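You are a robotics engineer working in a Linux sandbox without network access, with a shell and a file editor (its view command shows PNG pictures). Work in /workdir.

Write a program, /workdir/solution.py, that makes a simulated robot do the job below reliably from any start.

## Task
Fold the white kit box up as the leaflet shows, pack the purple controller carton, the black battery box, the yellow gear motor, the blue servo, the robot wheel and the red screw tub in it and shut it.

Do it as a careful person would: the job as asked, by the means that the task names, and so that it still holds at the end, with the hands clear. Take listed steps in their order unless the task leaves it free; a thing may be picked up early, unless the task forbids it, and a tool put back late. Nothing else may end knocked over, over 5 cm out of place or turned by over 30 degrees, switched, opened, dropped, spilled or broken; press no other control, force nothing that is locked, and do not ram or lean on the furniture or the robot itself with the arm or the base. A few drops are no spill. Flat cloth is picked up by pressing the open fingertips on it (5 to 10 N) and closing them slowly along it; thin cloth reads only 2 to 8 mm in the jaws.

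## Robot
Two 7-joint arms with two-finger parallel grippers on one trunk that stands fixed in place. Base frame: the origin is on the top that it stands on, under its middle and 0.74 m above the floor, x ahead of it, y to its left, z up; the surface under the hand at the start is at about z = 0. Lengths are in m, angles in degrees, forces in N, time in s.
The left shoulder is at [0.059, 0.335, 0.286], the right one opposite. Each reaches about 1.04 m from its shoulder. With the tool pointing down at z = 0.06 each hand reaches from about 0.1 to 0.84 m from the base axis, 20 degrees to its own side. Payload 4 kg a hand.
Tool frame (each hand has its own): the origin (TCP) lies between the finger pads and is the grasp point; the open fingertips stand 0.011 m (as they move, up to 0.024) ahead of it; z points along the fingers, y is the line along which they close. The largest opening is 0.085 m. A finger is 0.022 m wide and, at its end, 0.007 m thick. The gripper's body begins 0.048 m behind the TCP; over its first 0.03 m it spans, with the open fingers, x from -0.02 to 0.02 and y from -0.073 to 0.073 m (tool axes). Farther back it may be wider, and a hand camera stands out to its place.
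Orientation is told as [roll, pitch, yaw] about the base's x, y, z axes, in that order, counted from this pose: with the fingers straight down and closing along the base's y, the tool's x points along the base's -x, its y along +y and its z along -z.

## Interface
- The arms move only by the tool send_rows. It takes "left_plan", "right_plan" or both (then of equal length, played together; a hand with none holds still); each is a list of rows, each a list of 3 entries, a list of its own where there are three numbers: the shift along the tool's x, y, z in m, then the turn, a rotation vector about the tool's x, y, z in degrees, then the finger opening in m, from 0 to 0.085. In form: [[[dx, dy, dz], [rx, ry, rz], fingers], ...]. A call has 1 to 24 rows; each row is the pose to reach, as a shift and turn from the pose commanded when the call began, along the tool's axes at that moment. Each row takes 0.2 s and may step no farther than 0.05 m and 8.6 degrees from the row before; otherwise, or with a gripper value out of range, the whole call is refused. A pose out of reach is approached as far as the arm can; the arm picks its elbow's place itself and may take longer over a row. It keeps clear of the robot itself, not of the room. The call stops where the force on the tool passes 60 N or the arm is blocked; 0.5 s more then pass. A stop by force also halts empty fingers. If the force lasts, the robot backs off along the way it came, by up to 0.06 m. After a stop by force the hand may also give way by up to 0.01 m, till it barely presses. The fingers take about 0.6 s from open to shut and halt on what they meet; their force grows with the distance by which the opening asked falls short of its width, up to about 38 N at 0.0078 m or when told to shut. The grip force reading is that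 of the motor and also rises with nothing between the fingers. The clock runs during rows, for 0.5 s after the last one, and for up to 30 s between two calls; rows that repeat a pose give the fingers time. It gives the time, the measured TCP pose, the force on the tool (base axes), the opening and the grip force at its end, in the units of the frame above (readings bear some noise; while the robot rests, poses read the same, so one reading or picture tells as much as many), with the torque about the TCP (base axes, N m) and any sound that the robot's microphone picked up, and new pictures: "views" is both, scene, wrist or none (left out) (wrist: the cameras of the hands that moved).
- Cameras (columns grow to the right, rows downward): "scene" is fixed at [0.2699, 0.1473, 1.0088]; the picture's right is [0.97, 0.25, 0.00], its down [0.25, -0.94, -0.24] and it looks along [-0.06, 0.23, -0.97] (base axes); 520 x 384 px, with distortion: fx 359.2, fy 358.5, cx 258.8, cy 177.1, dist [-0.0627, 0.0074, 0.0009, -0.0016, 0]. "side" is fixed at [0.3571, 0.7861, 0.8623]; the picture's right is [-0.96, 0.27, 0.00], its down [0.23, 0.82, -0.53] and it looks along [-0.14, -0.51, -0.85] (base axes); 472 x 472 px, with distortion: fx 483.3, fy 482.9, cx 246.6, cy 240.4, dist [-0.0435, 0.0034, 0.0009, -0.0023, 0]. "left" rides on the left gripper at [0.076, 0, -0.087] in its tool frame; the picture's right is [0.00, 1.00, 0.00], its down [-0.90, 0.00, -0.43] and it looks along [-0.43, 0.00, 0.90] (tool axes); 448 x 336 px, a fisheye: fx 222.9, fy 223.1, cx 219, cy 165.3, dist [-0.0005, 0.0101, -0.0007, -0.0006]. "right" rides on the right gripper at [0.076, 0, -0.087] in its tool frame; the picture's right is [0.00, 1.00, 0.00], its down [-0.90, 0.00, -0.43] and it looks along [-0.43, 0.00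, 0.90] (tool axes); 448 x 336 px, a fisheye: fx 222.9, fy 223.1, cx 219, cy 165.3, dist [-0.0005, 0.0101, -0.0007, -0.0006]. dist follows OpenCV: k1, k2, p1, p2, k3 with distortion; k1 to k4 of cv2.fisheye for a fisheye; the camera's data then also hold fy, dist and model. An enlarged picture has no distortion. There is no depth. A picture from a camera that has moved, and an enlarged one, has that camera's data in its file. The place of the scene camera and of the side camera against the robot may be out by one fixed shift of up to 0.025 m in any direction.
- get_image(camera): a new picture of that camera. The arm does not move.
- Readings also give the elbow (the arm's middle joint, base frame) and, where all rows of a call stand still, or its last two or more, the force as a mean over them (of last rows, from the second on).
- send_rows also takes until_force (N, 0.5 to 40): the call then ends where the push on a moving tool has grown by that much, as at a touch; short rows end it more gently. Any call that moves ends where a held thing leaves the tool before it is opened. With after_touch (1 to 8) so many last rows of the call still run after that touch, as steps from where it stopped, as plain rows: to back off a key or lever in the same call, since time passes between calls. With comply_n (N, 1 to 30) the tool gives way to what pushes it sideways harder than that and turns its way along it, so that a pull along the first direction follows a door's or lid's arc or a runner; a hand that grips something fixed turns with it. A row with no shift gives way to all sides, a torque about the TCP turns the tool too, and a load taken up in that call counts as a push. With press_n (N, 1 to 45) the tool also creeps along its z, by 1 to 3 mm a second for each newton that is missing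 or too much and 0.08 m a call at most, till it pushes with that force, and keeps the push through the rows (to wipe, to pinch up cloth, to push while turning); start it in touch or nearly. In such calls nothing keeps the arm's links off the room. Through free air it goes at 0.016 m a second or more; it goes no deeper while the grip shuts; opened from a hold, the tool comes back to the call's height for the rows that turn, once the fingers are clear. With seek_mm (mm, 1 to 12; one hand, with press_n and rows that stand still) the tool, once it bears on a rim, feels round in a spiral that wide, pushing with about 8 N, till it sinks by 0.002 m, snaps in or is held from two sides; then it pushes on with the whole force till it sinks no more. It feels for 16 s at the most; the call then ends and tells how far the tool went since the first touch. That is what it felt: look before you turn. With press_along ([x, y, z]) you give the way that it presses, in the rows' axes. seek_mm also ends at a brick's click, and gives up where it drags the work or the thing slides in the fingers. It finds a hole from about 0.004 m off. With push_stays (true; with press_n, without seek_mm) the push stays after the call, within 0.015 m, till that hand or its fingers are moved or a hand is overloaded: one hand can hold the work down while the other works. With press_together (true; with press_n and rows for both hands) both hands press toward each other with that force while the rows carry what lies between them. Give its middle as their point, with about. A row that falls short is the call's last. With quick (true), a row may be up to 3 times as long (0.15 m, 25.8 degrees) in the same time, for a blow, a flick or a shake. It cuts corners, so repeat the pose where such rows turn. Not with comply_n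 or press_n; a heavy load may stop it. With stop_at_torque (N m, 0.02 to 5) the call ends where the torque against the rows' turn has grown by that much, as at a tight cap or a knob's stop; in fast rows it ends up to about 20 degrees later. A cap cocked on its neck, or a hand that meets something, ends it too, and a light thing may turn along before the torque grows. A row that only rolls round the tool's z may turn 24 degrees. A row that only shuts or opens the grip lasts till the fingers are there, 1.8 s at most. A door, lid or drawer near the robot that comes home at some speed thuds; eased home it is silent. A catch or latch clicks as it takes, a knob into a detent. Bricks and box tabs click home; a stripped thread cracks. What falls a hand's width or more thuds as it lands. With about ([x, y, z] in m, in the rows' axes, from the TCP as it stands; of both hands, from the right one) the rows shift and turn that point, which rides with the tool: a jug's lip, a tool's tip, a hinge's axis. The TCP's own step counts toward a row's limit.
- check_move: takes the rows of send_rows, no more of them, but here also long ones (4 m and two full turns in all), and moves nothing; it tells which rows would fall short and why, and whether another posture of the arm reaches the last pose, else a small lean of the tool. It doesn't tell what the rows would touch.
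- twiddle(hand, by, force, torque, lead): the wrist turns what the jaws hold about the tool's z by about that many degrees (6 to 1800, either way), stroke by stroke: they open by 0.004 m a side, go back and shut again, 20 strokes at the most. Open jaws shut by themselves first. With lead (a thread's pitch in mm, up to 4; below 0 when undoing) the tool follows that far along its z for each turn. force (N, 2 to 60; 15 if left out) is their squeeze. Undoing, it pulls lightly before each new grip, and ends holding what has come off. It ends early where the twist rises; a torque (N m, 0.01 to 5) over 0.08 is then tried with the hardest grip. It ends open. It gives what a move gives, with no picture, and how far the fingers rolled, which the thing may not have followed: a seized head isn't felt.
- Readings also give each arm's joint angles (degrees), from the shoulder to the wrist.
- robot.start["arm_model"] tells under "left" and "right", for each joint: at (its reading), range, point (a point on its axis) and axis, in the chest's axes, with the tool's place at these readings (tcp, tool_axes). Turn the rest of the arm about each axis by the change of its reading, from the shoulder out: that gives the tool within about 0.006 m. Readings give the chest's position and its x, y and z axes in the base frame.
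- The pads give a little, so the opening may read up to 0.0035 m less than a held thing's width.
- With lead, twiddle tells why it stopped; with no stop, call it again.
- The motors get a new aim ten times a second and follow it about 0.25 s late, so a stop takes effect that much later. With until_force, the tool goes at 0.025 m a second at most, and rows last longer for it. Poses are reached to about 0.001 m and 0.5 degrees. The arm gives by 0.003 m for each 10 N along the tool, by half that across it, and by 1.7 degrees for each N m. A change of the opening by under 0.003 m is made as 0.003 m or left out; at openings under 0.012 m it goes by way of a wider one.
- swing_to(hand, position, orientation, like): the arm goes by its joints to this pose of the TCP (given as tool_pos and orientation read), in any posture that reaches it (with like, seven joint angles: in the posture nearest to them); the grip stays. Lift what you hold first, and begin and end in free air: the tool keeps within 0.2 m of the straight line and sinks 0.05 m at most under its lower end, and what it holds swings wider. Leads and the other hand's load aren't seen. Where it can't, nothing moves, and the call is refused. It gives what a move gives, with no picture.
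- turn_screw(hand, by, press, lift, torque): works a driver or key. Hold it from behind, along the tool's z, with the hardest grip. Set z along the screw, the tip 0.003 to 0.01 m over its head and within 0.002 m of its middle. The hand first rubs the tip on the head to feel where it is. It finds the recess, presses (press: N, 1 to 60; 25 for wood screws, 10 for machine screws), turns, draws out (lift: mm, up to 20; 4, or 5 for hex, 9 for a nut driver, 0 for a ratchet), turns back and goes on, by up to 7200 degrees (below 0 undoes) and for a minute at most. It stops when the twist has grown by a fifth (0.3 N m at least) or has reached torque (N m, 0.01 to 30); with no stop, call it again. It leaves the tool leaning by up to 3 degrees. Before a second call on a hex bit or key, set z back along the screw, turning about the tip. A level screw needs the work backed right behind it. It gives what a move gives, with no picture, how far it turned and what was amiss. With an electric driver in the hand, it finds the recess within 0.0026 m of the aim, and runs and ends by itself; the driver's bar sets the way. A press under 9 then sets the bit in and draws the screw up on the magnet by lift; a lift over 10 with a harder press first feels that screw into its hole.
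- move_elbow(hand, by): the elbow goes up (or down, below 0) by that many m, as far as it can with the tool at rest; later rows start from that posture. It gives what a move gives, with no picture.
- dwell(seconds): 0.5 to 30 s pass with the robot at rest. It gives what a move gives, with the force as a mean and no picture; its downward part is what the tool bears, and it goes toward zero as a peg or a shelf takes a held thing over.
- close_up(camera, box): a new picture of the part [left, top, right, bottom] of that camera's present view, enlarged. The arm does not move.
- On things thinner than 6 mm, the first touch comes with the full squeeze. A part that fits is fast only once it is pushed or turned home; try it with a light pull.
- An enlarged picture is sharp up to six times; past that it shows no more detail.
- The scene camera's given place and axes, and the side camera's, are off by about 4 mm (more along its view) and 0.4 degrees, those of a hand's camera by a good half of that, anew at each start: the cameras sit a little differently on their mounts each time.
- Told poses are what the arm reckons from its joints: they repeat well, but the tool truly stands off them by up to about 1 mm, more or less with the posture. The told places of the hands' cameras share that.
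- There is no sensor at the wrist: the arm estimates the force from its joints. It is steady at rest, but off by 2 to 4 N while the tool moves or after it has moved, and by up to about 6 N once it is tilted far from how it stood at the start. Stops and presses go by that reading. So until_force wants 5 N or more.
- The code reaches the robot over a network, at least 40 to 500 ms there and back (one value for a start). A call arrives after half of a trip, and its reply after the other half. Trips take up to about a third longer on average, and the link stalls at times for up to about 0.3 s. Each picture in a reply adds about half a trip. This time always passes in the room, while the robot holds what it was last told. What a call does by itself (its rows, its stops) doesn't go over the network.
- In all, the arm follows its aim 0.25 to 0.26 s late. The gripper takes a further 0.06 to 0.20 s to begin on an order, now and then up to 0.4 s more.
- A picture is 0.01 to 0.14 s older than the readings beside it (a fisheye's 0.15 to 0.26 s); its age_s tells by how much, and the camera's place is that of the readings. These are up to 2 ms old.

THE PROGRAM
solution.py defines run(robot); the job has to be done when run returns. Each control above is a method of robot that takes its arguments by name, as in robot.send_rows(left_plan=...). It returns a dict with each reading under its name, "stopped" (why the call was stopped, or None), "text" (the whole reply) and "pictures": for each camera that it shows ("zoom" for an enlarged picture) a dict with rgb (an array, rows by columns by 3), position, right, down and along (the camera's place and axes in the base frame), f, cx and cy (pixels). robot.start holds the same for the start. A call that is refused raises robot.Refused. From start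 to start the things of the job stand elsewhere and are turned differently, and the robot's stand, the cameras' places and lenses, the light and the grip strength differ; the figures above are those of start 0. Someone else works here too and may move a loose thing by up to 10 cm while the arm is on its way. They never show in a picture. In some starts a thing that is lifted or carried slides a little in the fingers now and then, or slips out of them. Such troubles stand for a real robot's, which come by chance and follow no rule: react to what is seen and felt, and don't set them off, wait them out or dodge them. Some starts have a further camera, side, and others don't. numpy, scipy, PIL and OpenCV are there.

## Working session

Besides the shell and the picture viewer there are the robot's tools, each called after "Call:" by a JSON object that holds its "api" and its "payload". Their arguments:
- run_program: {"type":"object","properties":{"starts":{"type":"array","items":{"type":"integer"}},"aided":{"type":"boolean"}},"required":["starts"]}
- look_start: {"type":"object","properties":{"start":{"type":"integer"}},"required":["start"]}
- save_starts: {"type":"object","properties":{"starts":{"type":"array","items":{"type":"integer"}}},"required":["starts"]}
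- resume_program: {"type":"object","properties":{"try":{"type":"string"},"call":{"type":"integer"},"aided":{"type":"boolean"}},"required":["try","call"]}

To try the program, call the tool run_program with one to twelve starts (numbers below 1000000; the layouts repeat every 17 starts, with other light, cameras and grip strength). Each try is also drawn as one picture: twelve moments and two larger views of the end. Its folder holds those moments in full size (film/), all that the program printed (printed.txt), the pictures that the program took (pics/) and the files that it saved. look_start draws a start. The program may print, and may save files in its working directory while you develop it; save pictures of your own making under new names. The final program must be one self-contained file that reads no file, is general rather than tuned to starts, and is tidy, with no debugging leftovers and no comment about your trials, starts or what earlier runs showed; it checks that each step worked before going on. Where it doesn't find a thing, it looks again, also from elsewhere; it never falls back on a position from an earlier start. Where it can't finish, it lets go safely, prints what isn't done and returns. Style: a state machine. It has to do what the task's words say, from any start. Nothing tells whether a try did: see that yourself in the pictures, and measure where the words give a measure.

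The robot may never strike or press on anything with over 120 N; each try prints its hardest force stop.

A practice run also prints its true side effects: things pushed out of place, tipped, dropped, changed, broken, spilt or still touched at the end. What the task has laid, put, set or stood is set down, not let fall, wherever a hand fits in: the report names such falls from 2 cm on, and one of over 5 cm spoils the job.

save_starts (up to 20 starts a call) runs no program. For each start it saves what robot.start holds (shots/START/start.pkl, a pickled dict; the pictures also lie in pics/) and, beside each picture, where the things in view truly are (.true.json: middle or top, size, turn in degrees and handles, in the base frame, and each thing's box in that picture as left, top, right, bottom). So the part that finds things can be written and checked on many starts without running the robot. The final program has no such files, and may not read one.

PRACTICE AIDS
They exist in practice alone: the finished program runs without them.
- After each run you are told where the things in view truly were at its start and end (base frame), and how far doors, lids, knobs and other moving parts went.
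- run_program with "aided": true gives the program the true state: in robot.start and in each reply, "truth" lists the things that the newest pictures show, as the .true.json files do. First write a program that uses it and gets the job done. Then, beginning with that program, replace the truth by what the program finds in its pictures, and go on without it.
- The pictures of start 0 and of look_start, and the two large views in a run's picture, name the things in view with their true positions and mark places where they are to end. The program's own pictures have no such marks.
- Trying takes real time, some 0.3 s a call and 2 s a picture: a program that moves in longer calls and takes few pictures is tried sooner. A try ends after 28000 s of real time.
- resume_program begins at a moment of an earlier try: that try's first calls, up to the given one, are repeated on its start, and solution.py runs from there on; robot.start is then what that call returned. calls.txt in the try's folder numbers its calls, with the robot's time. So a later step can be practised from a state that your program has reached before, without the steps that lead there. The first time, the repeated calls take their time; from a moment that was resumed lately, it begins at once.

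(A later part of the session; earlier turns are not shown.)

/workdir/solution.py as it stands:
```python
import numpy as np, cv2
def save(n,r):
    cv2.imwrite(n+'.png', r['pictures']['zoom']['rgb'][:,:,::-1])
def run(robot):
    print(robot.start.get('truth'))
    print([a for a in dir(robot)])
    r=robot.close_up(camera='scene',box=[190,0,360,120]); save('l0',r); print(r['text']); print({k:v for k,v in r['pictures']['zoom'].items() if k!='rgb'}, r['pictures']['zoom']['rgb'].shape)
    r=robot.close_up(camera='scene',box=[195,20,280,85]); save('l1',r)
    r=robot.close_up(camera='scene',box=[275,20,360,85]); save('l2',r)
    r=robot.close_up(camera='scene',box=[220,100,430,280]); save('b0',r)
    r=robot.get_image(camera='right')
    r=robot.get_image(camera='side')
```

View /workdir/v/a.png

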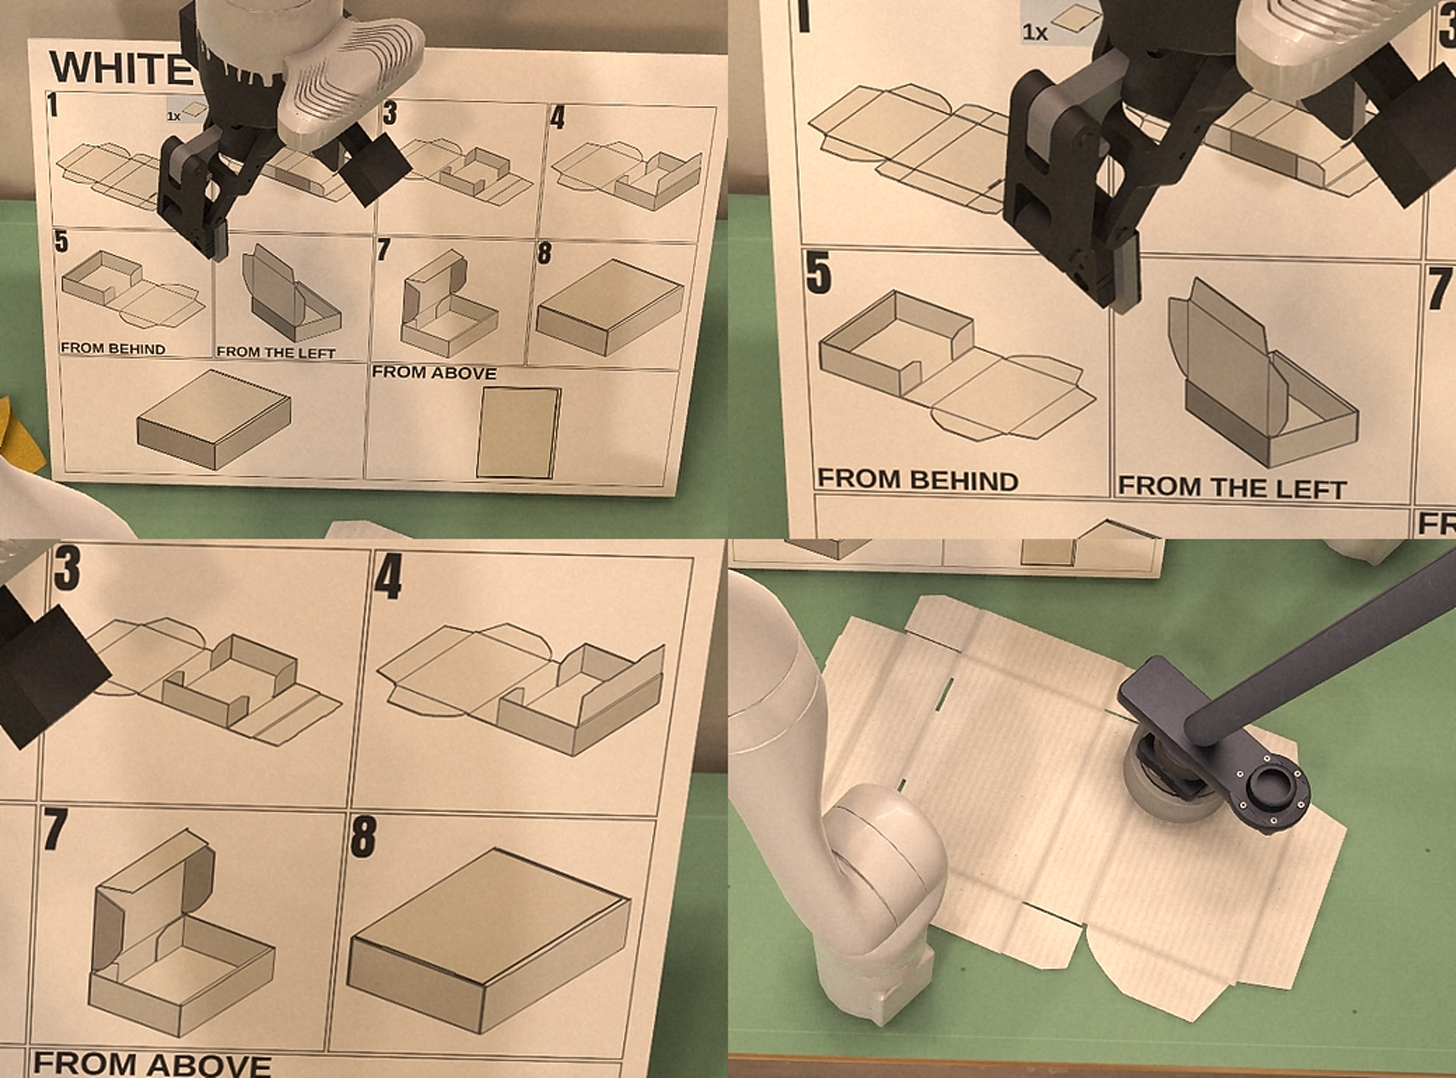

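View /workdir/runs/002_start13/film.png

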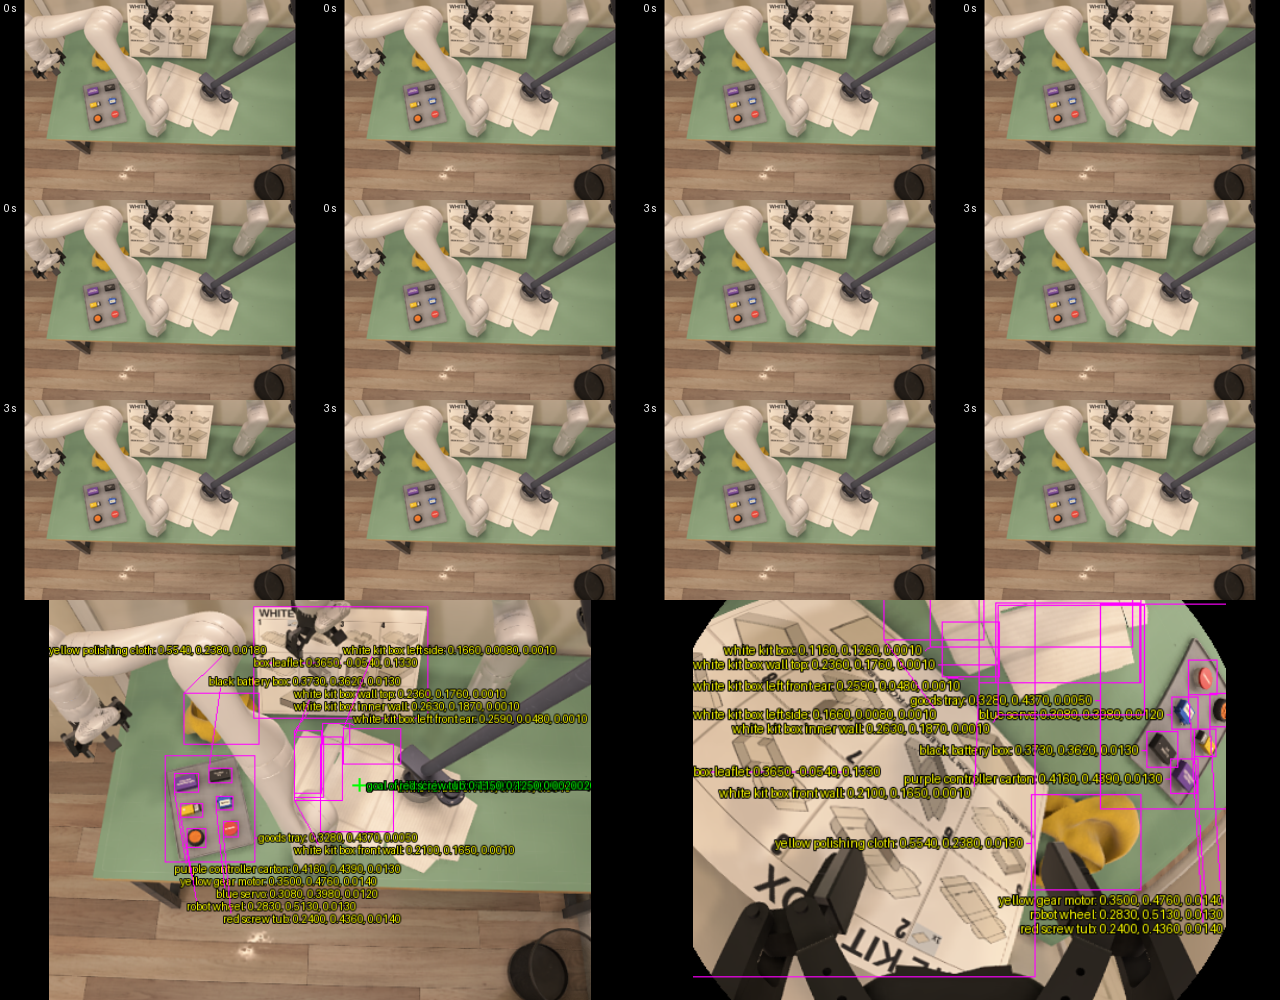

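```bash
cd /workdir; cat runs/002_start13/calls.txt; python3 -c "
import pickle,cv2,numpy as np
ims=[]
for i in [5,10,12,13,11,16]:
    s=pickle.load(open(f'shots/{i}/start.pkl','rb'))
    im=s['pictures']['side']['rgb'][:,:,::-1].copy()
    print(s['pictures']['side']['position'])
    cv2.putText(im,str(i),(5,25),0,0.9,(0,0,255),2)
    ims.append(im)
cv2.imwrite('v/a.png',np.vstack([np.hstack(ims[r*3:r*3+3]) for r in range(2)]))
for i in range(17):
    s=pickle.load(open(f'shots/{i}/start.pkl','rb'))
    print(i,s['left_joint angles'],s['right_joint angles'],s['arm_model']['left']['point'][0],s['arm_model']['right']['point'][0])
"
```

```text
1 0.2 s close_up
2 0.8 s close_up
3 1.3 s close_up
4 1.8 s close_up
5 2.3 s get_image
6 2.8 s get_image
[-0.6321  0.3108  0.6776]
[0.6248 0.7206 0.7228]
[0.8419 0.9529 0.777 ]
[0.4067 0.8315 0.7875]
[0.2695 1.1157 1.083 ]
[0.6901 1.6346 0.9868]
0 [-6.2, 16.0, 32.5, 86.3, -8.8, 80.2, -140.9] [48.4, 23.5, 0.2, 78.6, -0.1, 77.9, 131.7] [0.06, 0.33, -0.1283] [0.06, -0.33, -0.1283]
1 [-55.2, 25.7, 25.9, 84.1, -11.4, 72.8, -97.8] [53.1, 26.7, 2.5, 68.2, -1.2, 85.1, 129.3] [0.06, 0.33, -0.1283] [0.06, -0.33, -0.1283]
2 [-18.0, 30.7, 27.5, 76.5, -14.1, 76.1, -134.5] [48.9, 24.9, 0.2, 80.9, 0.0, 74.2, 131.3] [0.06, 0.33, -0.1283] [0.06, -0.33, -0.1283]
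3 [-27.4, 23.1, 15.2, 80.9, -6.1, 76.8, -137.2] [52.3, 23.3, 5.7, 73.7, -2.4, 83.0, 133.2] [0.06, 0.33, -0.1283] [0.06, -0.33, -0.1283]
4 [-63.0, 5.8, 9.5, 97.9, -1.0, 76.3, -107.4] [48.4, 23.1, 0.5, 77.9, -0.2, 78.9, 132.1] [0.06, 0.33, -0.1283] [0.06, -0.33, -0.1283]
5 [-17.8, 27.0, 24.4, 84.7, -11.4, 70.8, -136.4] [51.3, 24.8, 3.6, 79.9, -1.6, 75.3, 132.4] [0.06, 0.33, -0.1283] [0.06, -0.33, -0.1283]
6 [0.9, 21.3, 37.5, 98.1, -14.1, 65.3, -139.4] [45.7, 24.0, -1.5, 88.0, 0.7, 67.9, 132.7] [0.06, 0.33, -0.1283] [0.06, -0.33, -0.1283]
7 [0.0, 9.9, 28.4, 95.9, -4.9, 75.4, -150.7] [46.5, 20.5, 0.1, 75.5, 0.0, 84.0, 133.6] [0.06, 0.33, -0.1283] [0.06, -0.33, -0.1283]
8 [26.5, 18.2, 62.0, 98.6, -16.6, 73.2, -140.6] [48.1, 26.3, -1.4, 83.9, 0.7, 69.7, 130.4] [0.06, 0.33, -0.1283] [0.06, -0.33, -0.1283]
9 [28.1, 8.0, 54.2, 102.3, -6.9, 73.0, -152.1] [47.9, 21.6, 1.2, 77.4, -0.4, 81.0, 133.2] [0.06, 0.33, -0.1283] [0.06, -0.33, -0.1283]
10 [25.2, 13.1, -18.3, 85.8, 4.2, 81.6, 136.3] [40.4, 27.2, 63.5, 94.3, -25.1, 74.3, -152.4] [0.06, 0.33, -0.1283] [0.06, -0.33, -0.1283]
11 [-17.2, 24.3, 28.5, 77.7, -11.5, 80.9, -134.6] [47.8, 25.1, 0.0, 86.2, 0.0, 68.8, 132.2] [0.06, 0.33, -0.1283] [0.06, -0.33, -0.1283]
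12 [-7.6, 6.8, 28.5, 113.1, -3.7, 61.0, -142.2] [47.3, 23.3, -0.7, 80.5, 0.3, 76.3, 132.0] [0.06, 0.33, -0.1283] [0.06, -0.33, -0.1283]
13 [-4.7, 26.5, 30.4, 83.3, -13.6, 73.9, -143.8] [47.6, 24.9, -1.1, 83.3, 0.6, 71.9, 131.2] [0.06, 0.33, -0.1283] [0.06, -0.33, -0.1283]
14 [-59.0, 24.5, 20.0, 81.8, -8.4, 75.1, -100.5] [47.9, 23.6, -0.1, 80.9, 0.0, 75.5, 132.0] [0.06, 0.33, -0.1283] [0.06, -0.33, -0.1283]
15 [-32.6, 22.4, 12.6, 80.3, -4.9, 77.8, -134.7] [47.5, 23.2, -0.1, 81.8, 0.0, 75.0, 132.4] [0.06, 0.33, -0.1283] [0.06, -0.33, -0.1283]
16 [-19.6, 22.5, 22.9, 80.6, -8.8, 78.6, -137.4] [48.9, 24.2, 0.1, 78.0, -0.2, 77.8, 131.2] [0.06, 0.33, -0.1283] [0.06, -0.33, -0.1283]
```

View /workdir/v/a.png

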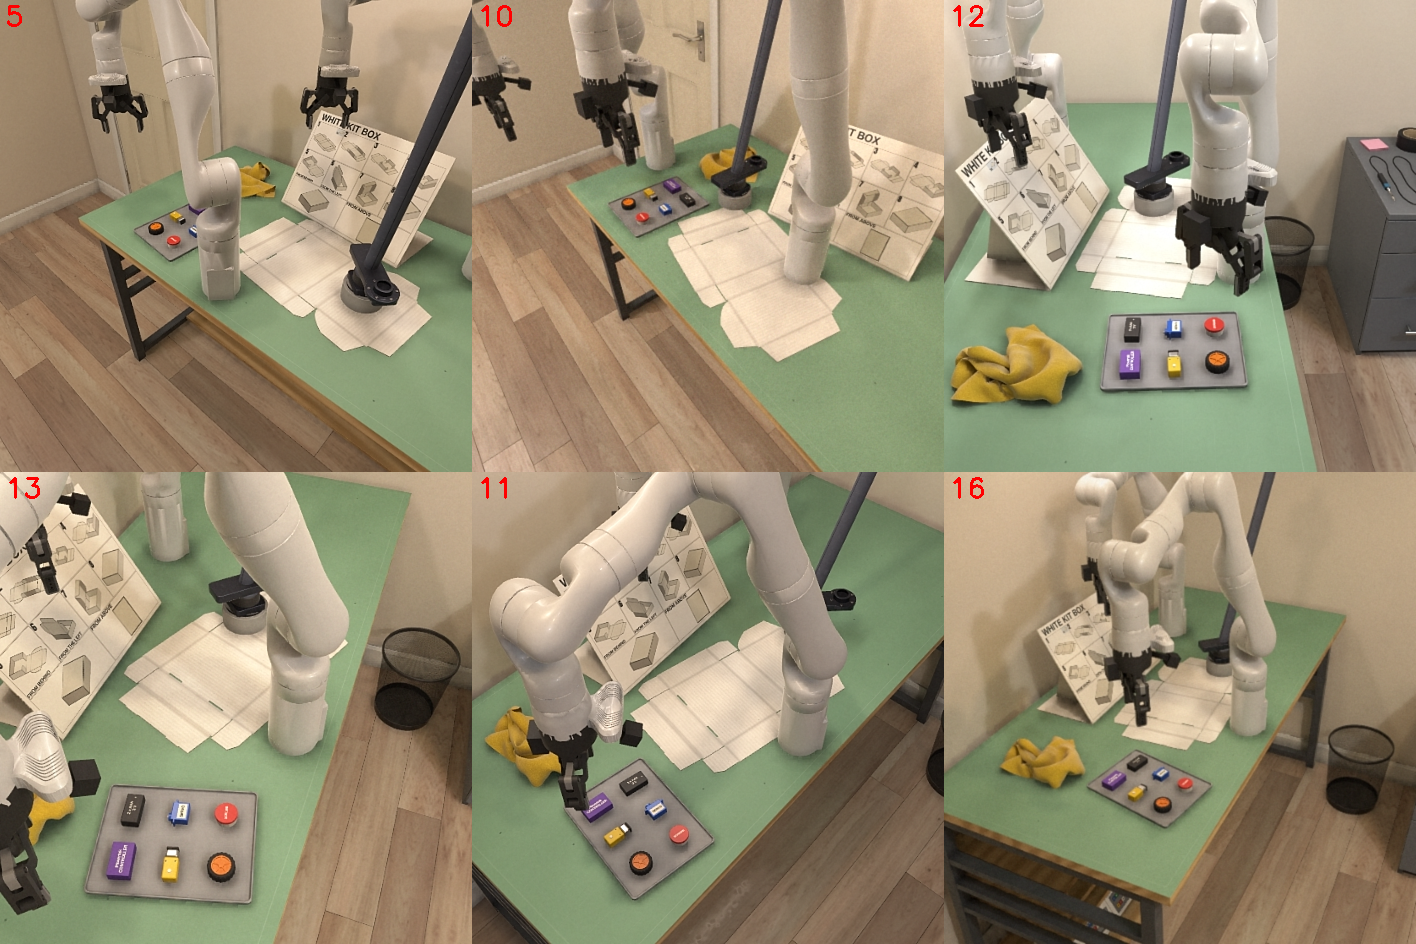

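```bash
cd /workdir; cat > geo0.py <<'E'
import pickle,json,numpy as np,collections
D=collections.defaultdict(list)
for i in range(17):
    T={}
    for c in ['scene','side','left','right']:
        for t in json.load(open(f'shots/{i}/pics/000_{c}.true.json'))['things']: T[t['name']]=t
    b=T['white kit box']; a=np.radians(b['yaw']); R=np.array([[np.cos(a),np.sin(a),0],[-np.sin(a),np.cos(a),0],[0,0,1]])
    c=np.array(b['centre']); c[2]=0
    for n,t in T.items():
        if 'pivot' in t:
            D[n].append(np.r_[R@(np.array(t['centre'])-c),R@(np.array(t['pivot'])-c),R@np.array(t['axis']),R@(np.array(t['handles'][0])-c) if 'handles' in t else [0,0,0],t['shut_open']])
        elif n=='white kit box inside': D[n].append(R@(np.array(t['top'])-c))
        elif 'size' in t: D[n].append(np.r_[t['size'],t['foot_top_z']])
np.set_printoptions(precision=4,suppress=True,linewidth=200)
for n in sorted(D): print(n,len(D[n]),np.mean(D[n],0), np.std(D[n],0).max().round(4))
E
python3 geo0.py
```

```text
black battery box 17 [0.052 0.028 0.017 0.004 0.021] 0.0
blue servo 17 [0.042 0.034 0.016 0.004 0.02 ] 0.0
box leaflet 16 [0.42  0.193 0.265 0.    0.265] 0.0
goods tray 15 [0.19  0.25  0.009 0.    0.009] 0.0
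purple controller carton 17 [0.054 0.034 0.018 0.004 0.022] 0.0
red screw tub 17 [0.037 0.036 0.019 0.004 0.023] 0.0
robot wheel 17 [0.042 0.042 0.018 0.004 0.022] 0.0
white kit box 17 [0.202 0.149 0.002 0.    0.002] 0.0
white kit box back wall 3 [-0.0002  0.101   0.001   0.0002  0.0743  0.001   0.9998  0.0066  0.      0.      0.      0.     90.      0.    ] 0.0048
white kit box front wall 12 [-0.0001 -0.1014  0.001   0.0001 -0.0748  0.001  -1.001   0.0005  0.      0.      0.      0.     90.      0.    ] 0.0041
white kit box inner wall 12 [-0.0004 -0.1587  0.001  -0.0004 -0.1326  0.001  -1.0007  0.0023  0.     -0.0003 -0.177   0.001  90.      0.    ] 0.0039
white kit box inside 17 [-0.0001  0.0011  0.002 ] 0.0004
white kit box left back ear 12 [-0.1272  0.1003  0.001  -0.1278  0.0721  0.001   0.9995 -0.001   0.     -0.1163  0.122   0.001  90.      0.    ] 0.0067
white kit box left front ear 13 [-0.1275 -0.1015  0.001  -0.1281 -0.0723  0.001  -0.9998  0.0013  0.     -0.1167 -0.1243  0.001  90.      0.    ] 0.0062
white kit box left lid wing 11 [-0.1184  0.2019  0.001  -0.0975  0.1989  0.001   0.0004  1.      0.     -0.1356  0.2149  0.001  90.      0.    ] 0.0067
white kit box left side 12 [-0.1277  0.      0.001  -0.1011 -0.      0.001   0.0014  0.9997  0.      0.      0.      0.     90.      0.    ] 0.0064
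white kit box right back ear 2 [ 0.1274  0.1004  0.001   0.128   0.0718  0.001   0.9992 -0.0065  0.      0.1232  0.122   0.001  90.      0.    ] 0.0049
white kit box right front ear 9 [ 0.1273 -0.1017  0.001   0.128  -0.0724  0.001  -1.0011  0.0008  0.      0.1229 -0.1244  0.001  90.      0.    ] 0.0063
white kit box right lid wing 1 [ 0.1176  0.2019  0.001   0.0969  0.1985  0.001  -0.0017 -1.0022  0.      0.1353  0.2148  0.001  90.      0.    ] 0.0
white kit box right side 3 [ 0.1271 -0.0002  0.001   0.1006 -0.      0.001  -0.0004 -0.9988  0.      0.      0.      0.     90.      0.    ] 0.0095
white kit box wall top 13 [-0.0002 -0.1302  0.001  -0.0001 -0.1278  0.001  -1.0008  0.0021  0.      0.      0.      0.     90.      0.    ] 0.0038
yellow gear motor 17 [0.052 0.022 0.02  0.004 0.024] 0.0
```

```bash
cd /workdir; cat > lib.py <<'E'
import pickle,json,numpy as np,cv2
np.set_printoptions(precision=4,suppress=True,linewidth=200)
def project(cam,P):
    P=np.asarray(P,float); d=P-np.array(cam['position'])
    x=d@np.array(cam['right']);y=d@np.array(cam['down']);z=d@np.array(cam['along'])
    m=cam.get('model'); fx=cam['f']; fy=cam.get('fy',fx)
    if m=='fisheye':
        r=np.hypot(x,y)+1e-12; th=np.arctan2(r,z); k=cam['dist']; t2=th*th
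        td=th*(1+t2*(k[0]+t2*(k[1]+t2*(k[2]+t2*k[3])))); u=x/r*td; v=y/r*td
        u=np.where(th<1.45,u,9)
    else:
        zz=np.maximum(z,1e-3);u=x/zz;v=y/zz
        if m=='radial':
            k1,k2,p1,p2,k3=cam['dist']; r2=np.minimum(u*u+v*v,2.5); g=1+r2*(k1+r2*(k2+r2*k3))
            u,v=u*g+2*p1*u*v+p2*(r2+2*u*u), v*g+p1*(r2+2*v*v)+2*p2*u*v
    return np.stack([cam['cx']+fx*u,cam['cy']+fy*v],-1)
def ortho(cam,c,yaw,xr,yr,res,z=0.001,rgb=None):
    xs=np.arange(xr[0],xr[1],res); ys=np.arange(yr[1],yr[0],-res)
    X,Y=np.meshgrid(xs,ys); a=np.radians(yaw)
    P=np.stack([c[0]+X*np.cos(a)-Y*np.sin(a),c[1]+X*np.sin(a)+Y*np.cos(a),X*0+z],-1)
    uv=project(cam,P).astype(np.float32)
    return cv2.remap(cam['rgb'] if rgb is None else rgb,uv[...,0],uv[...,1],cv2.INTER_LINEAR)
def start(i): return pickle.load(open(f'/workdir/shots/{i}/start.pkl','rb'))
def truth(i):
    T={}
    for c in ['scene','side','left','right']:
        try:
            for t in json.load(open(f'/workdir/shots/{i}/pics/000_{c}.true.json'))['things']: T[t['name']]=t
        except FileNotFoundError: pass
    return T
def loadpic(p):
    c=json.load(open(p[:-4]+'.json')); c['rgb']=cv2.imread(p)[:,:,::-1].copy(); return c
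def grid(ims,n):
    H=max(i.shape[0] for i in ims);W=max(i.shape[1] for i in ims)
    ims=[cv2.copyMakeBorder(i,0,H-i.shape[0],0,W-i.shape[1],0) for i in ims]
    while len(ims)%n: ims.append(ims[0]*0)
    return np.vstack([np.hstack(ims[r:r+n]) for r in range(0,len(ims),n)])
E
cat > top.py <<'E'
from lib import *
ims=[]
res=0.004; xr=(-0.3,0.95); yr=(-0.45,0.95)
for i in range(17):
    s=start(i); im=ortho(s['pictures']['scene'],(0,0),0,xr,yr,res)[:,:,::-1].copy()
    px=lambda p:(int((p[0]-xr[0])/res),int((yr[1]-p[1])/res))
    for p in [(0,0),(0.06,0.33),(0.06,-0.33)]: cv2.circle(im,px(p),int(0.047/res),(0,0,255),1)
    T=truth(i)
    if 'box leaflet' in T:
        t=T['box leaflet']; b=cv2.boxPoints(((t['centre'][0],t['centre'][1]),t['size'][:2],t['yaw']))
        cv2.polylines(im,[np.array([px(p) for p in b])],True,(255,0,0),1)
    cv2.putText(im,str(i),(5,25),0,0.9,(0,0,255),2)
    ims.append(im)
cv2.imwrite('v/a.png',grid(ims,6))
E
python3 top.py
```

```text
(no output)
```

View /workdir/v/a.png

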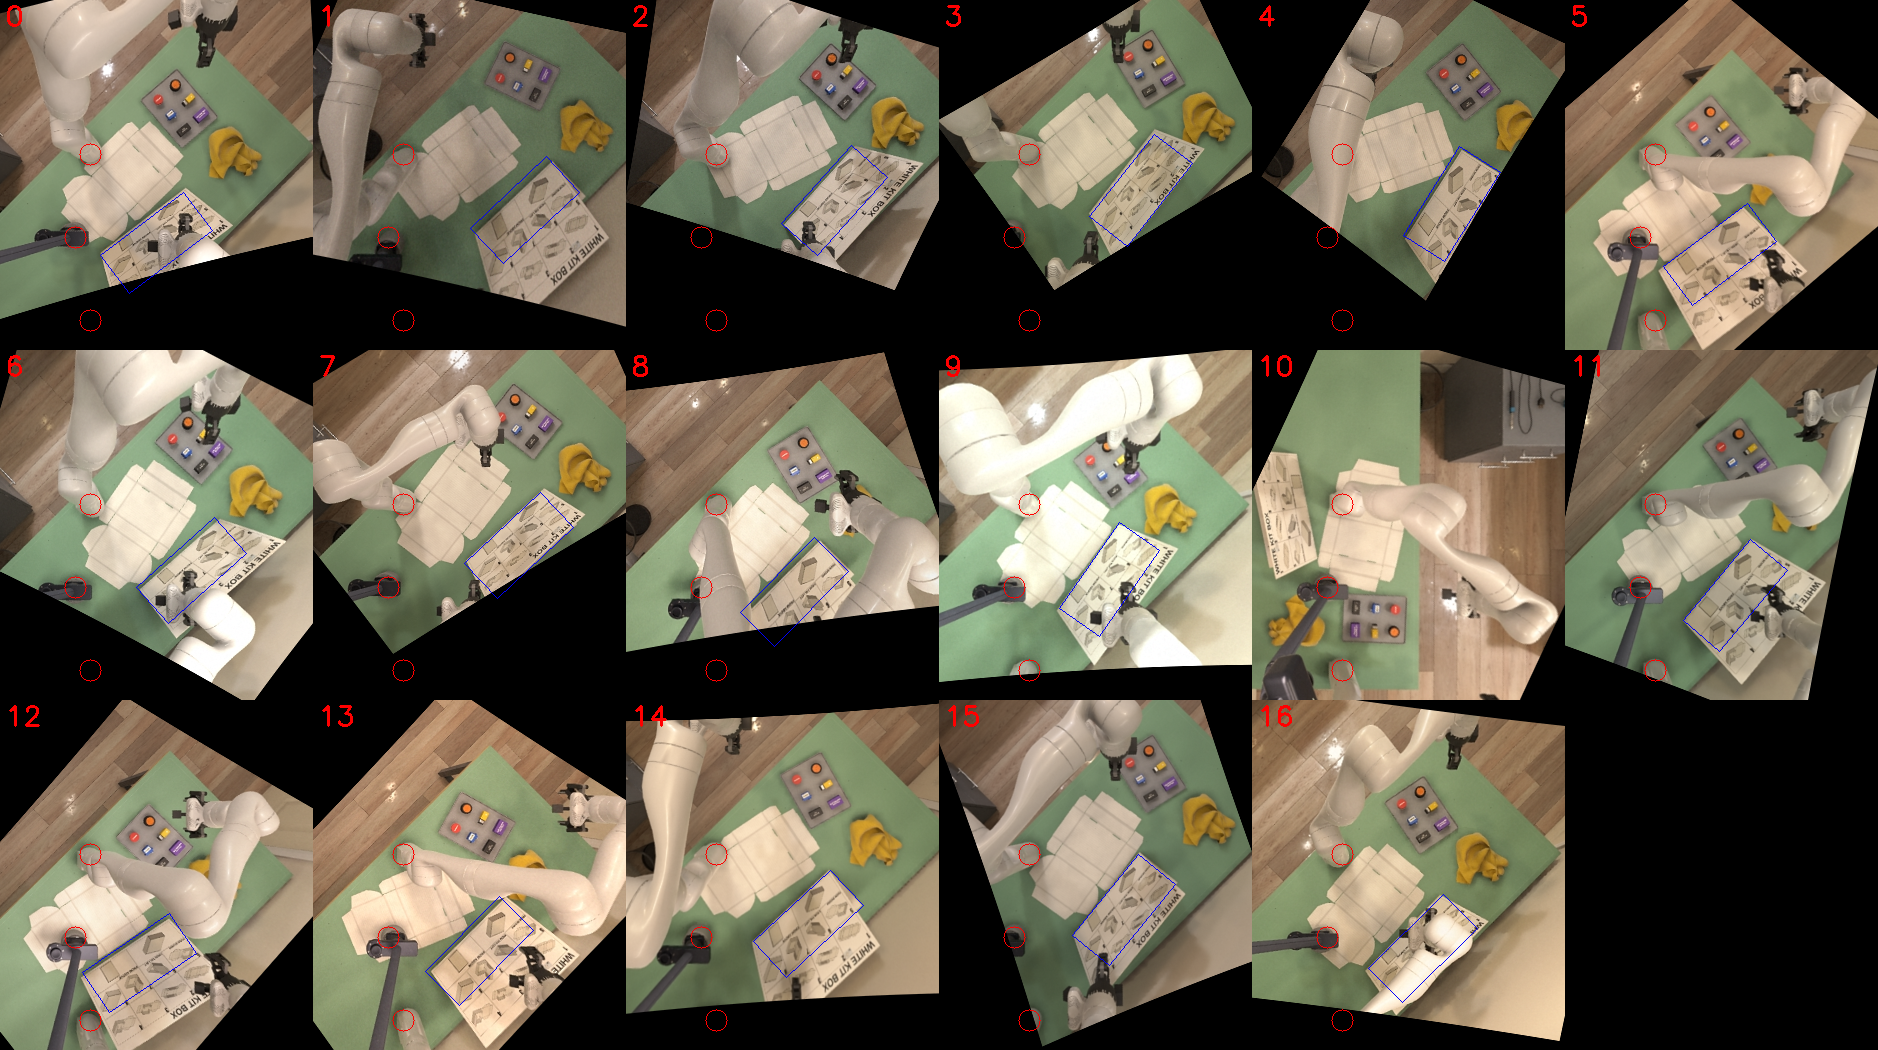

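```bash
cd /workdir; cat > base.py <<'E'
import numpy as np, cv2
from scipy.spatial.transform import Rotation as Rot
np.set_printoptions(precision=4,suppress=True,linewidth=200)
R0=np.diag([-1.,1,-1])
def unit(v):
    v=np.asarray(v,float); return v/np.linalg.norm(v)
def rot(axis,deg): return Rot.from_rotvec(unit(axis)*np.radians(deg)).as_matrix()
def tip_ahead(w):
    s=(w/2-0.0057)/0.0575
    return 0.011+0.0575*(np.sqrt(1-s*s)-0.7654)
def ori_of(R): return Rot.from_matrix(R@R0).as_euler('xyz',degrees=True).tolist()
class Bot:
    def __init__(s,robot):
        s.robot=robot; s.r=robot.start; s.cmd={}; s.T={}
        s.note(s.r)
        for h in('left','right'): s.sync(h,True)
    def note(s,r):
        s.r=r
        for t in r.get('truth') or []: s.T[t['name'].replace('white kit box ','')]=t
        return r
    def pose(s,h):
        return np.array(s.r[h+'_tool_pos']),Rot.from_euler('xyz',s.r[h+'_orientation'],degrees=True).as_matrix()@R0
    def sync(s,h,w=False):
        p,R=s.pose(h); s.cmd[h]=(p,R,min(0.085,max(0,s.r[h+'_width'])) if w else s.cmd[h][2])
    def split(s,a,b,dp,da):
        rv=Rot.from_matrix(a[1].T@b[1]).as_rotvec()
        return max(1,int(np.ceil(max(np.linalg.norm(b[0]-a[0])/dp,np.degrees(np.linalg.norm(rv))/da)-1e-6)))
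    def lerp(s,a,b,t):
        rv=Rot.from_matrix(a[1].T@b[1]).as_rotvec()
        return a[0]+(b[0]-a[0])*t,a[1]@Rot.from_rotvec(rv*t).as_matrix(),a[2]+(b[2]-a[2])*t
    def go(s,dp=0.04,da=8,quiet=False,**kw):
        paths={h:kw.pop(h) for h in('left','right') if h in kw}
        views=kw.pop('views',None)
        n=max(len(v) for v in paths.values()); rows={h:[] for h in paths}; cur={h:s.cmd[h] for h in paths}
        for i in range(n):
            tg={h:v[min(i,len(v)-1)] for h,v in paths.items()}
            m=max(s.split(cur[h],tg[h],dp,da) for h in paths)
            for h in paths:
                rows[h]+=[s.lerp(cur[h],tg[h],(k+1)/m) for k in range(m)]; cur[h]=tg[h]
        N=len(next(iter(rows.values())))
        for i in range(0,N,24):
            a=dict(kw)
            for h in paths:
                p0,Q,_=s.cmd[h]
                a[h+'_plan']=[[(Q.T@(p-p0)).round(5).tolist(),Rot.from_matrix(Q.T@R).as_rotvec(degrees=True).round(3).tolist(),float(np.clip(w,0,0.085))] for p,R,w in rows[h][i:i+24]]
            if views and i+24>=N: a['views']=views
            r=s.note(s.robot.send_rows(**a))
            for h in paths: s.cmd[h]=rows[h][i:i+24][-1]
            if r['stopped'] or 'press_n' in kw:
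                if r['stopped'] and not quiet: print('STOP',r['stopped'])
                for h in paths: s.sync(h)
                return r
        return r
    def swing(s,h,p,R,**kw):
        r=s.note(s.robot.swing_to(hand=h,position=list(map(float,p)),orientation=ori_of(R),**kw)); s.sync(h); return r
    def look(s,cam='scene'): return s.note(s.robot.get_image(camera=cam))
    def ang(s,*names): return {n:s.T[n]['now'] for n in names if n in s.T}
    def box(s):
        t=s.T['white kit box']; return np.array([t['centre'][0],t['centre'][1],0.]),rot((0,0,1),t['yaw'])
    def stat(s,h,tag=''):
        p,R=s.pose(h); c=s.cmd[h]
        print(tag,h,'t',s.r['time'],'err',((p-c[0])*1000).round(1),round(np.degrees(Rot.from_matrix(R.T@c[1]).magnitude()),1),'F',s.r[h+'_wrist_force'],'w',s.r[h+'_width'],s.r[h+'_gripper_force'])
def project(cam,P):
    P=np.asarray(P,float); d=P-np.array(cam['position'])
    x=d@np.array(cam['right']);y=d@np.array(cam['down']);z=d@np.array(cam['along'])
    m=cam.get('model'); fx=cam['f']; fy=cam.get('fy',fx)
    if m=='fisheye':
        r=np.hypot(x,y)+1e-12; th=np.arctan2(r,z); k=cam['dist']; t2=th*th
        td=th*(1+t2*(k[0]+t2*(k[1]+t2*(k[2]+t2*k[3])))); u=x/r*td; v=y/r*td
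    else:
        zz=np.maximum(z,1e-3);u=x/zz;v=y/zz
        if m=='radial':
            k1,k2,p1,p2,k3=cam['dist']; r2=np.minimum(u*u+v*v,2.5); g=1+r2*(k1+r2*(k2+r2*k3))
            u,v=u*g+2*p1*u*v+p2*(r2+2*u*u), v*g+p1*(r2+2*v*v)+2*p2*u*v
    return np.stack([cam['cx']+fx*u,cam['cy']+fy*v],-1)
def zoom(b,cam,P,half,name=None):
    c=b.robot.start['pictures'][cam] if cam in('scene','side') else b.look(cam)['pictures'][cam]
    u,v=project(c,P); H,W=c['rgb'].shape[:2]; hh=half*H/W
    u=np.clip(u,half,W-half); v=np.clip(v,hh,H-hh)
    r=b.note(b.robot.close_up(camera=cam,box=[int(u-half),int(v-hh),int(u+half),int(v+hh)]))
    if name: cv2.imwrite(name+'.png',r['pictures']['zoom']['rgb'][:,:,::-1])
    return r['pictures']['zoom']
E
cat > mk.sh <<'E'
#!/bin/bash
cd /workdir; cat base.py "$@" > solution.py
E
chmod +x mk.sh
cat > e1.py <<'E'
def run(robot):
    b=Bot(robot); c,B=b.box()
    for x in(-0.08,0.08):
        for y in(-0.12,0.0,0.12,0.24):
            zoom(b,'scene',c+B@[x,y,0],45)
    p,R,w=b.cmd['left']
    r=b.go(left=[(p+[0,0,0.02],R,0.04)],views='both'); print(r['text'])
    r=robot.check_move(left_plan=[[[0.1,0,0],[0,0,0],0.04],[[0.3,0,0.2],[0,0,0],0.04]]); print(r['text'], list(r))
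    r=robot.check_move(right_plan=[[[0.1,0,0],[0,0,0],0.04],[[0.3,0,0.2],[0,0,0],0.04]]); print(r['text'])
E
./mk.sh e1.py
```

```text
(no output)
```

Call:
{"api": "run_program", "payload": {"starts": [6], "aided": true}}

```text
start 6: the program ran to its end; ended at 2 s after 11 calls; force stops 0; side effects: none; picture: runs/003_start6/film.png
truly, at the start (base frame, m): white kit box middle [0.275, 0.306, 0.001], turned 146.0 degrees; purple controller carton middle [0.543, 0.549, 0.013], turned -131.0 degrees; white kit box inside top [0.275, 0.305, 0.002], turned 146.0 degrees; black battery box middle [0.484, 0.484, 0.013], turned -134.0 degrees; yellow gear motor middle [0.487, 0.6, 0.014], turned -130.0 degrees; blue servo middle [0.429, 0.533, 0.012], turned -133.0 degrees; robot wheel middle [0.431, 0.651, 0.013], turned -129.0 degrees; red screw tub middle [0.371, 0.586, 0.014], turned -132.0 degrees; box leaflet middle [0.467, 0.069, 0.133], turned -138.0 degrees; goods tray middle [0.457, 0.567, 0.005], turned -132.0 degrees; white kit box inner wall middle [0.365, 0.437, 0.001], turned to -0.0 degrees (shut 90.0, open 0.0); white kit box wall top middle [0.349, 0.414, 0.001], turned to -0.0 degrees (shut 90.0, open 0.0); white kit box left lid wing middle [0.259, 0.073, 0.001], turned to 0.0 degrees (shut 90.0, open 0.0); white kit box front wall middle [0.333, 0.39, 0.001], turned to -0.0 degrees (shut 90.0, open 0.0); white kit box left back ear middle [0.324, 0.152, 0.001], turned to 0.0 degrees (shut 90.0, open 0.0); white kit box left front ear middle [0.438, 0.318, 0.001], turned to -0.0 degrees (shut 90.0, open 0.0)
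truly, at the end (base frame, m): white kit box middle [0.275, 0.306, 0.001], turned 146.0 degrees; purple controller carton middle [0.543, 0.549, 0.013], turned -131.0 degrees; white kit box inside top [0.275, 0.305, 0.002], turned 146.0 degrees; black battery box middle [0.484, 0.484, 0.013], turned -134.0 degrees; yellow gear motor middle [0.487, 0.6, 0.014], turned -130.0 degrees; blue servo middle [0.429, 0.533, 0.012], turned -133.0 degrees; robot wheel middle [0.431, 0.651, 0.013], turned -129.0 degrees; red screw tub middle [0.371, 0.586, 0.014], turned -132.0 degrees; box leaflet middle [0.467, 0.069, 0.133], turned -138.0 degrees; goods tray middle [0.457, 0.567, 0.005], turned -132.0 degrees; white kit box inner wall middle [0.365, 0.437, 0.001], turned to -0.0 degrees (shut 90.0, open 0.0); white kit box left lid wing middle [0.259, 0.073, 0.001], turned to 0.0 degrees (shut 90.0, open 0.0); white kit box left back ear middle [0.324, 0.152, 0.001], turned to 0.0 degrees (shut 90.0, open 0.0); white kit box wall top middle [0.349, 0.414, 0.001], turned to -0.0 degrees (shut 90.0, open 0.0); white kit box front wall middle [0.333, 0.39, 0.001], turned to -0.0 degrees (shut 90.0, open 0.0); white kit box left front ear middle [0.438, 0.318, 0.001], turned to -0.0 degrees (shut 90.0, open 0.0)
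truly, parts that move: white kit box inner wall turns from 90 (shut) to 0 (open) degrees: -0 at the start, -0 to -0 on the way, -0 at the end; white kit box wall top turns from 90 (shut) to 0 (open) degrees: -0 at the start, -0 to -0 on the way, -0 at the end; white kit box left lid wing turns from 90 (shut) to 0 (open) degrees: 0 at the start, 0 to 0 on the way, 0 at the end; white kit box front wall turns from 90 (shut) to 0 (open) degrees: -0 at the start, -0 to -0 on the way, -0 at the end; white kit box left back ear turns from 90 (shut) to 0 (open) degrees: 0 at the start, 0 to 0 on the way, 0 at the end; white kit box left front ear turns from 90 (shut) to 0 (open) degrees: -0 at the start, -0 to -0 on the way, -0 at the end
time: 2.0
left_tool_pos: [0.4373, 0.5154, 0.2543]
left_orientation: [0.1, -0.2, 0.0]
left_wrist_force: [1.3, -0.1, 2.0]
left_ft_torque: [0.03, 0.26, -0.02]
left_width: 0.0407
left_gripper_force: 0.1
left_joint angles: [1.4, 20.0, 38.0, 95.9, -13.1, 68.4, -140.3]
left_elbow: [0.207, 0.3329, 0.68]
right_tool_pos: [0.3764, 0.0075, 0.2427]
right_orientation: [0.0, 0.0, 0.0]
right_wrist_force: [0.2, -0.1, -0.3]
right_ft_torque: [0.04, 0.02, 0.0]
right_width: 0.0851
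right_gripper_force: 0.1
right_joint angles: [45.7, 24.0, -1.5, 88.1, 0.7, 67.9, 132.7]
right_elbow: [0.1832, -0.2111, 0.6701]
left joints allow a turn about the tool's z of: [340.0, -80.0]
chest position: [0.0002, 0.0002, 0.2859]
chest axes: [[1.0, 0.0, 0.0], [0.0, 1.0, 0.0], [0.0, 0.0, 1.0]]
left hand would fall short: row 2 (row 2: joint 4, 7 at its end (1 is at the shoulder); short by 0.035 m and 0.0 degrees; no clear posture reaches the last pose from here; it does with the tool turned by [-15.0, 0.0, 0.0] degrees about the base axes) ['stopped', 'text', 'left hand would fall short', 'truth', 'pictures']
right hand would fall short: row 2 (row 2: the arm would meet the robot's body; short by 0.032 m and 0.0 degrees; no clear posture reaches the last pose from here; it does with the tool turned by [-11.0, 11.0, 0.0] degrees about the base axes)
```

```bash
cd /workdir; cat > mos.py <<'E'
from lib import *
import glob
res=0.0004; xr=(-0.18,0.18); yr=(-0.21,0.35)
acc=0;ws=0
for p in sorted(glob.glob('runs/003_start6/pics/*zoom.png')):
    c=loadpic(p); H,W=c['rgb'].shape[:2]
    w=np.outer(np.hanning(H),np.hanning(W)).astype(np.float32)**2
    o=ortho(c,(0.275,0.306),146,xr,yr,res,z=0.002).astype(float); w=ortho(c,(0.275,0.306),146,xr,yr,res,z=0.002,rgb=w)[...,None]
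    acc=acc+o*w; ws=ws+w
im=(acc/(ws+1e-20)).astype(np.uint8)[:,:,::-1].copy()
cv2.imwrite('v/blank.png',im)
for x in np.arange(-0.16,0.17,0.02):
    u=int((x-xr[0])/res); cv2.line(im,(u,0),(u,10),(0,0,255)); cv2.putText(im,'%d'%round(x*1000),(u-14,24),0,0.4,(0,0,255))
for y in np.arange(-0.2,0.35,0.02):
    v=int((yr[1]-y)/res); cv2.line(im,(0,v),(10,v),(0,0,255)); cv2.putText(im,'%d'%round(y*1000),(12,v+4),0,0.4,(0,0,255))
cv2.imwrite('v/a.png',im)
E
python3 mos.py
```

```text
(no output)
```

View /workdir/v/a.png

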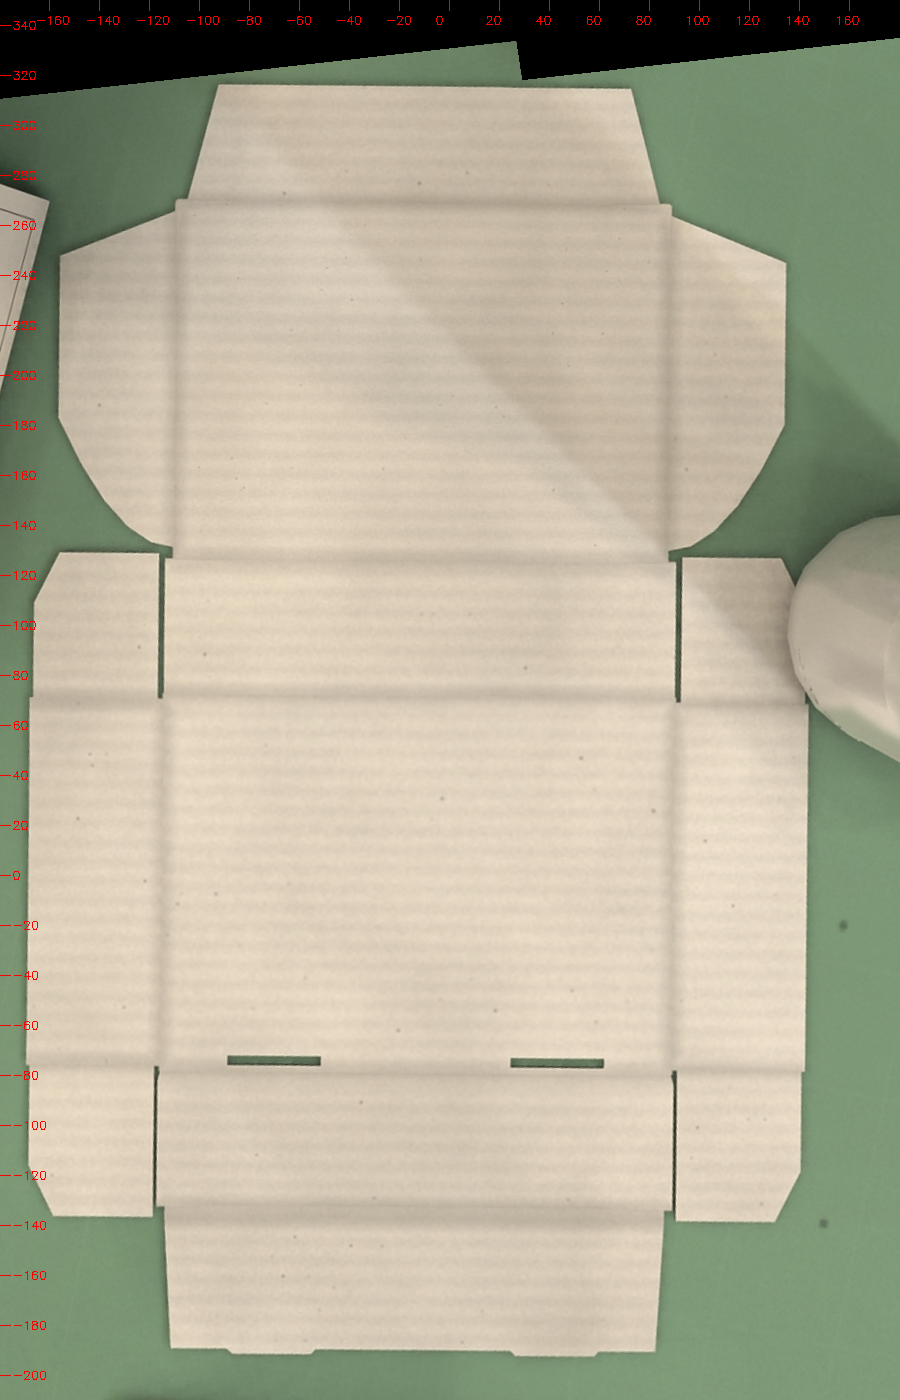

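```bash
cd /workdir; cat >> base.py <<'E'
UP=np.array([0,0,1.])
def pinch(o,u,sgn,fing,uu,zz,phi,w,lean=0):
    """tool pose: pad-side tip corner of finger fing (-1 inner, +1 outer) at (uu,zz)"""
    a=np.radians(phi); e=u*np.cos(a)+UP*np.sin(a); z=u*np.sin(a)-UP*np.cos(a)
    y=e*sgn; R=np.stack([np.cross(y,z),y,z],1)
    R=rot(e,lean)@R if lean else R
    P=o+u*uu+UP*zz
    return P-R[:,2]*tip_ahead(w)-fing*e*w/2,R,w
E
cat > e2.py <<'E'
def run(robot):
    b=Bot(robot); c,B=b.box(); h='left'
    u=-B[:,0]; o=c+u*0.101
    def P(*a,**k): return pinch(o,u,-1,*a,**k)
    def S(tag,name='left side'):
        b.look('scene'); b.look('side'); b.look('left'); b.stat(h,tag); cc,BB=b.box()
        print('    ',b.ang(name,'left front ear','left back ear'),(B.T@(cc-c)*1000).round(),b.T['white kit box']['yaw'],b.T['white kit box']['tilt'])
    b.go(left=[P(-1,-0.015,0.2,-2,0.075)]); b.stat(h)
    b.go(left=[P(-1,-0.015,0.012,-2,0.075)]); S('above')
    b.go(left=[P(-1,-0.015,-0.006,-2,0.075)],until_force=6); S('touch')
    for z in (0.003,0.002,0.001,0.0,-0.001):
        b.go(left=[P(-1,-0.015,z,-1.5,0.075)]*3); b.stat(h,z)
    for w in (0.071,0.067,0.063):
        b.go(left=[P(-1,-0.015,0.0005,-1.5,w)]*3); S(w)
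    for phi,w in ((5,0.063),(12,0.06),(20,0.057),(30,0.054)):
        b.go(left=[P(-1,-0.015,0.0005+0.007*np.sin(np.radians(phi)),phi,w)],da=2); S((phi,w))
    b.go(left=[P(-1,-0.015,0.004,30,0.08)]*3); S('open')
E
./mk.sh e2.py
```

```text
(no output)
```

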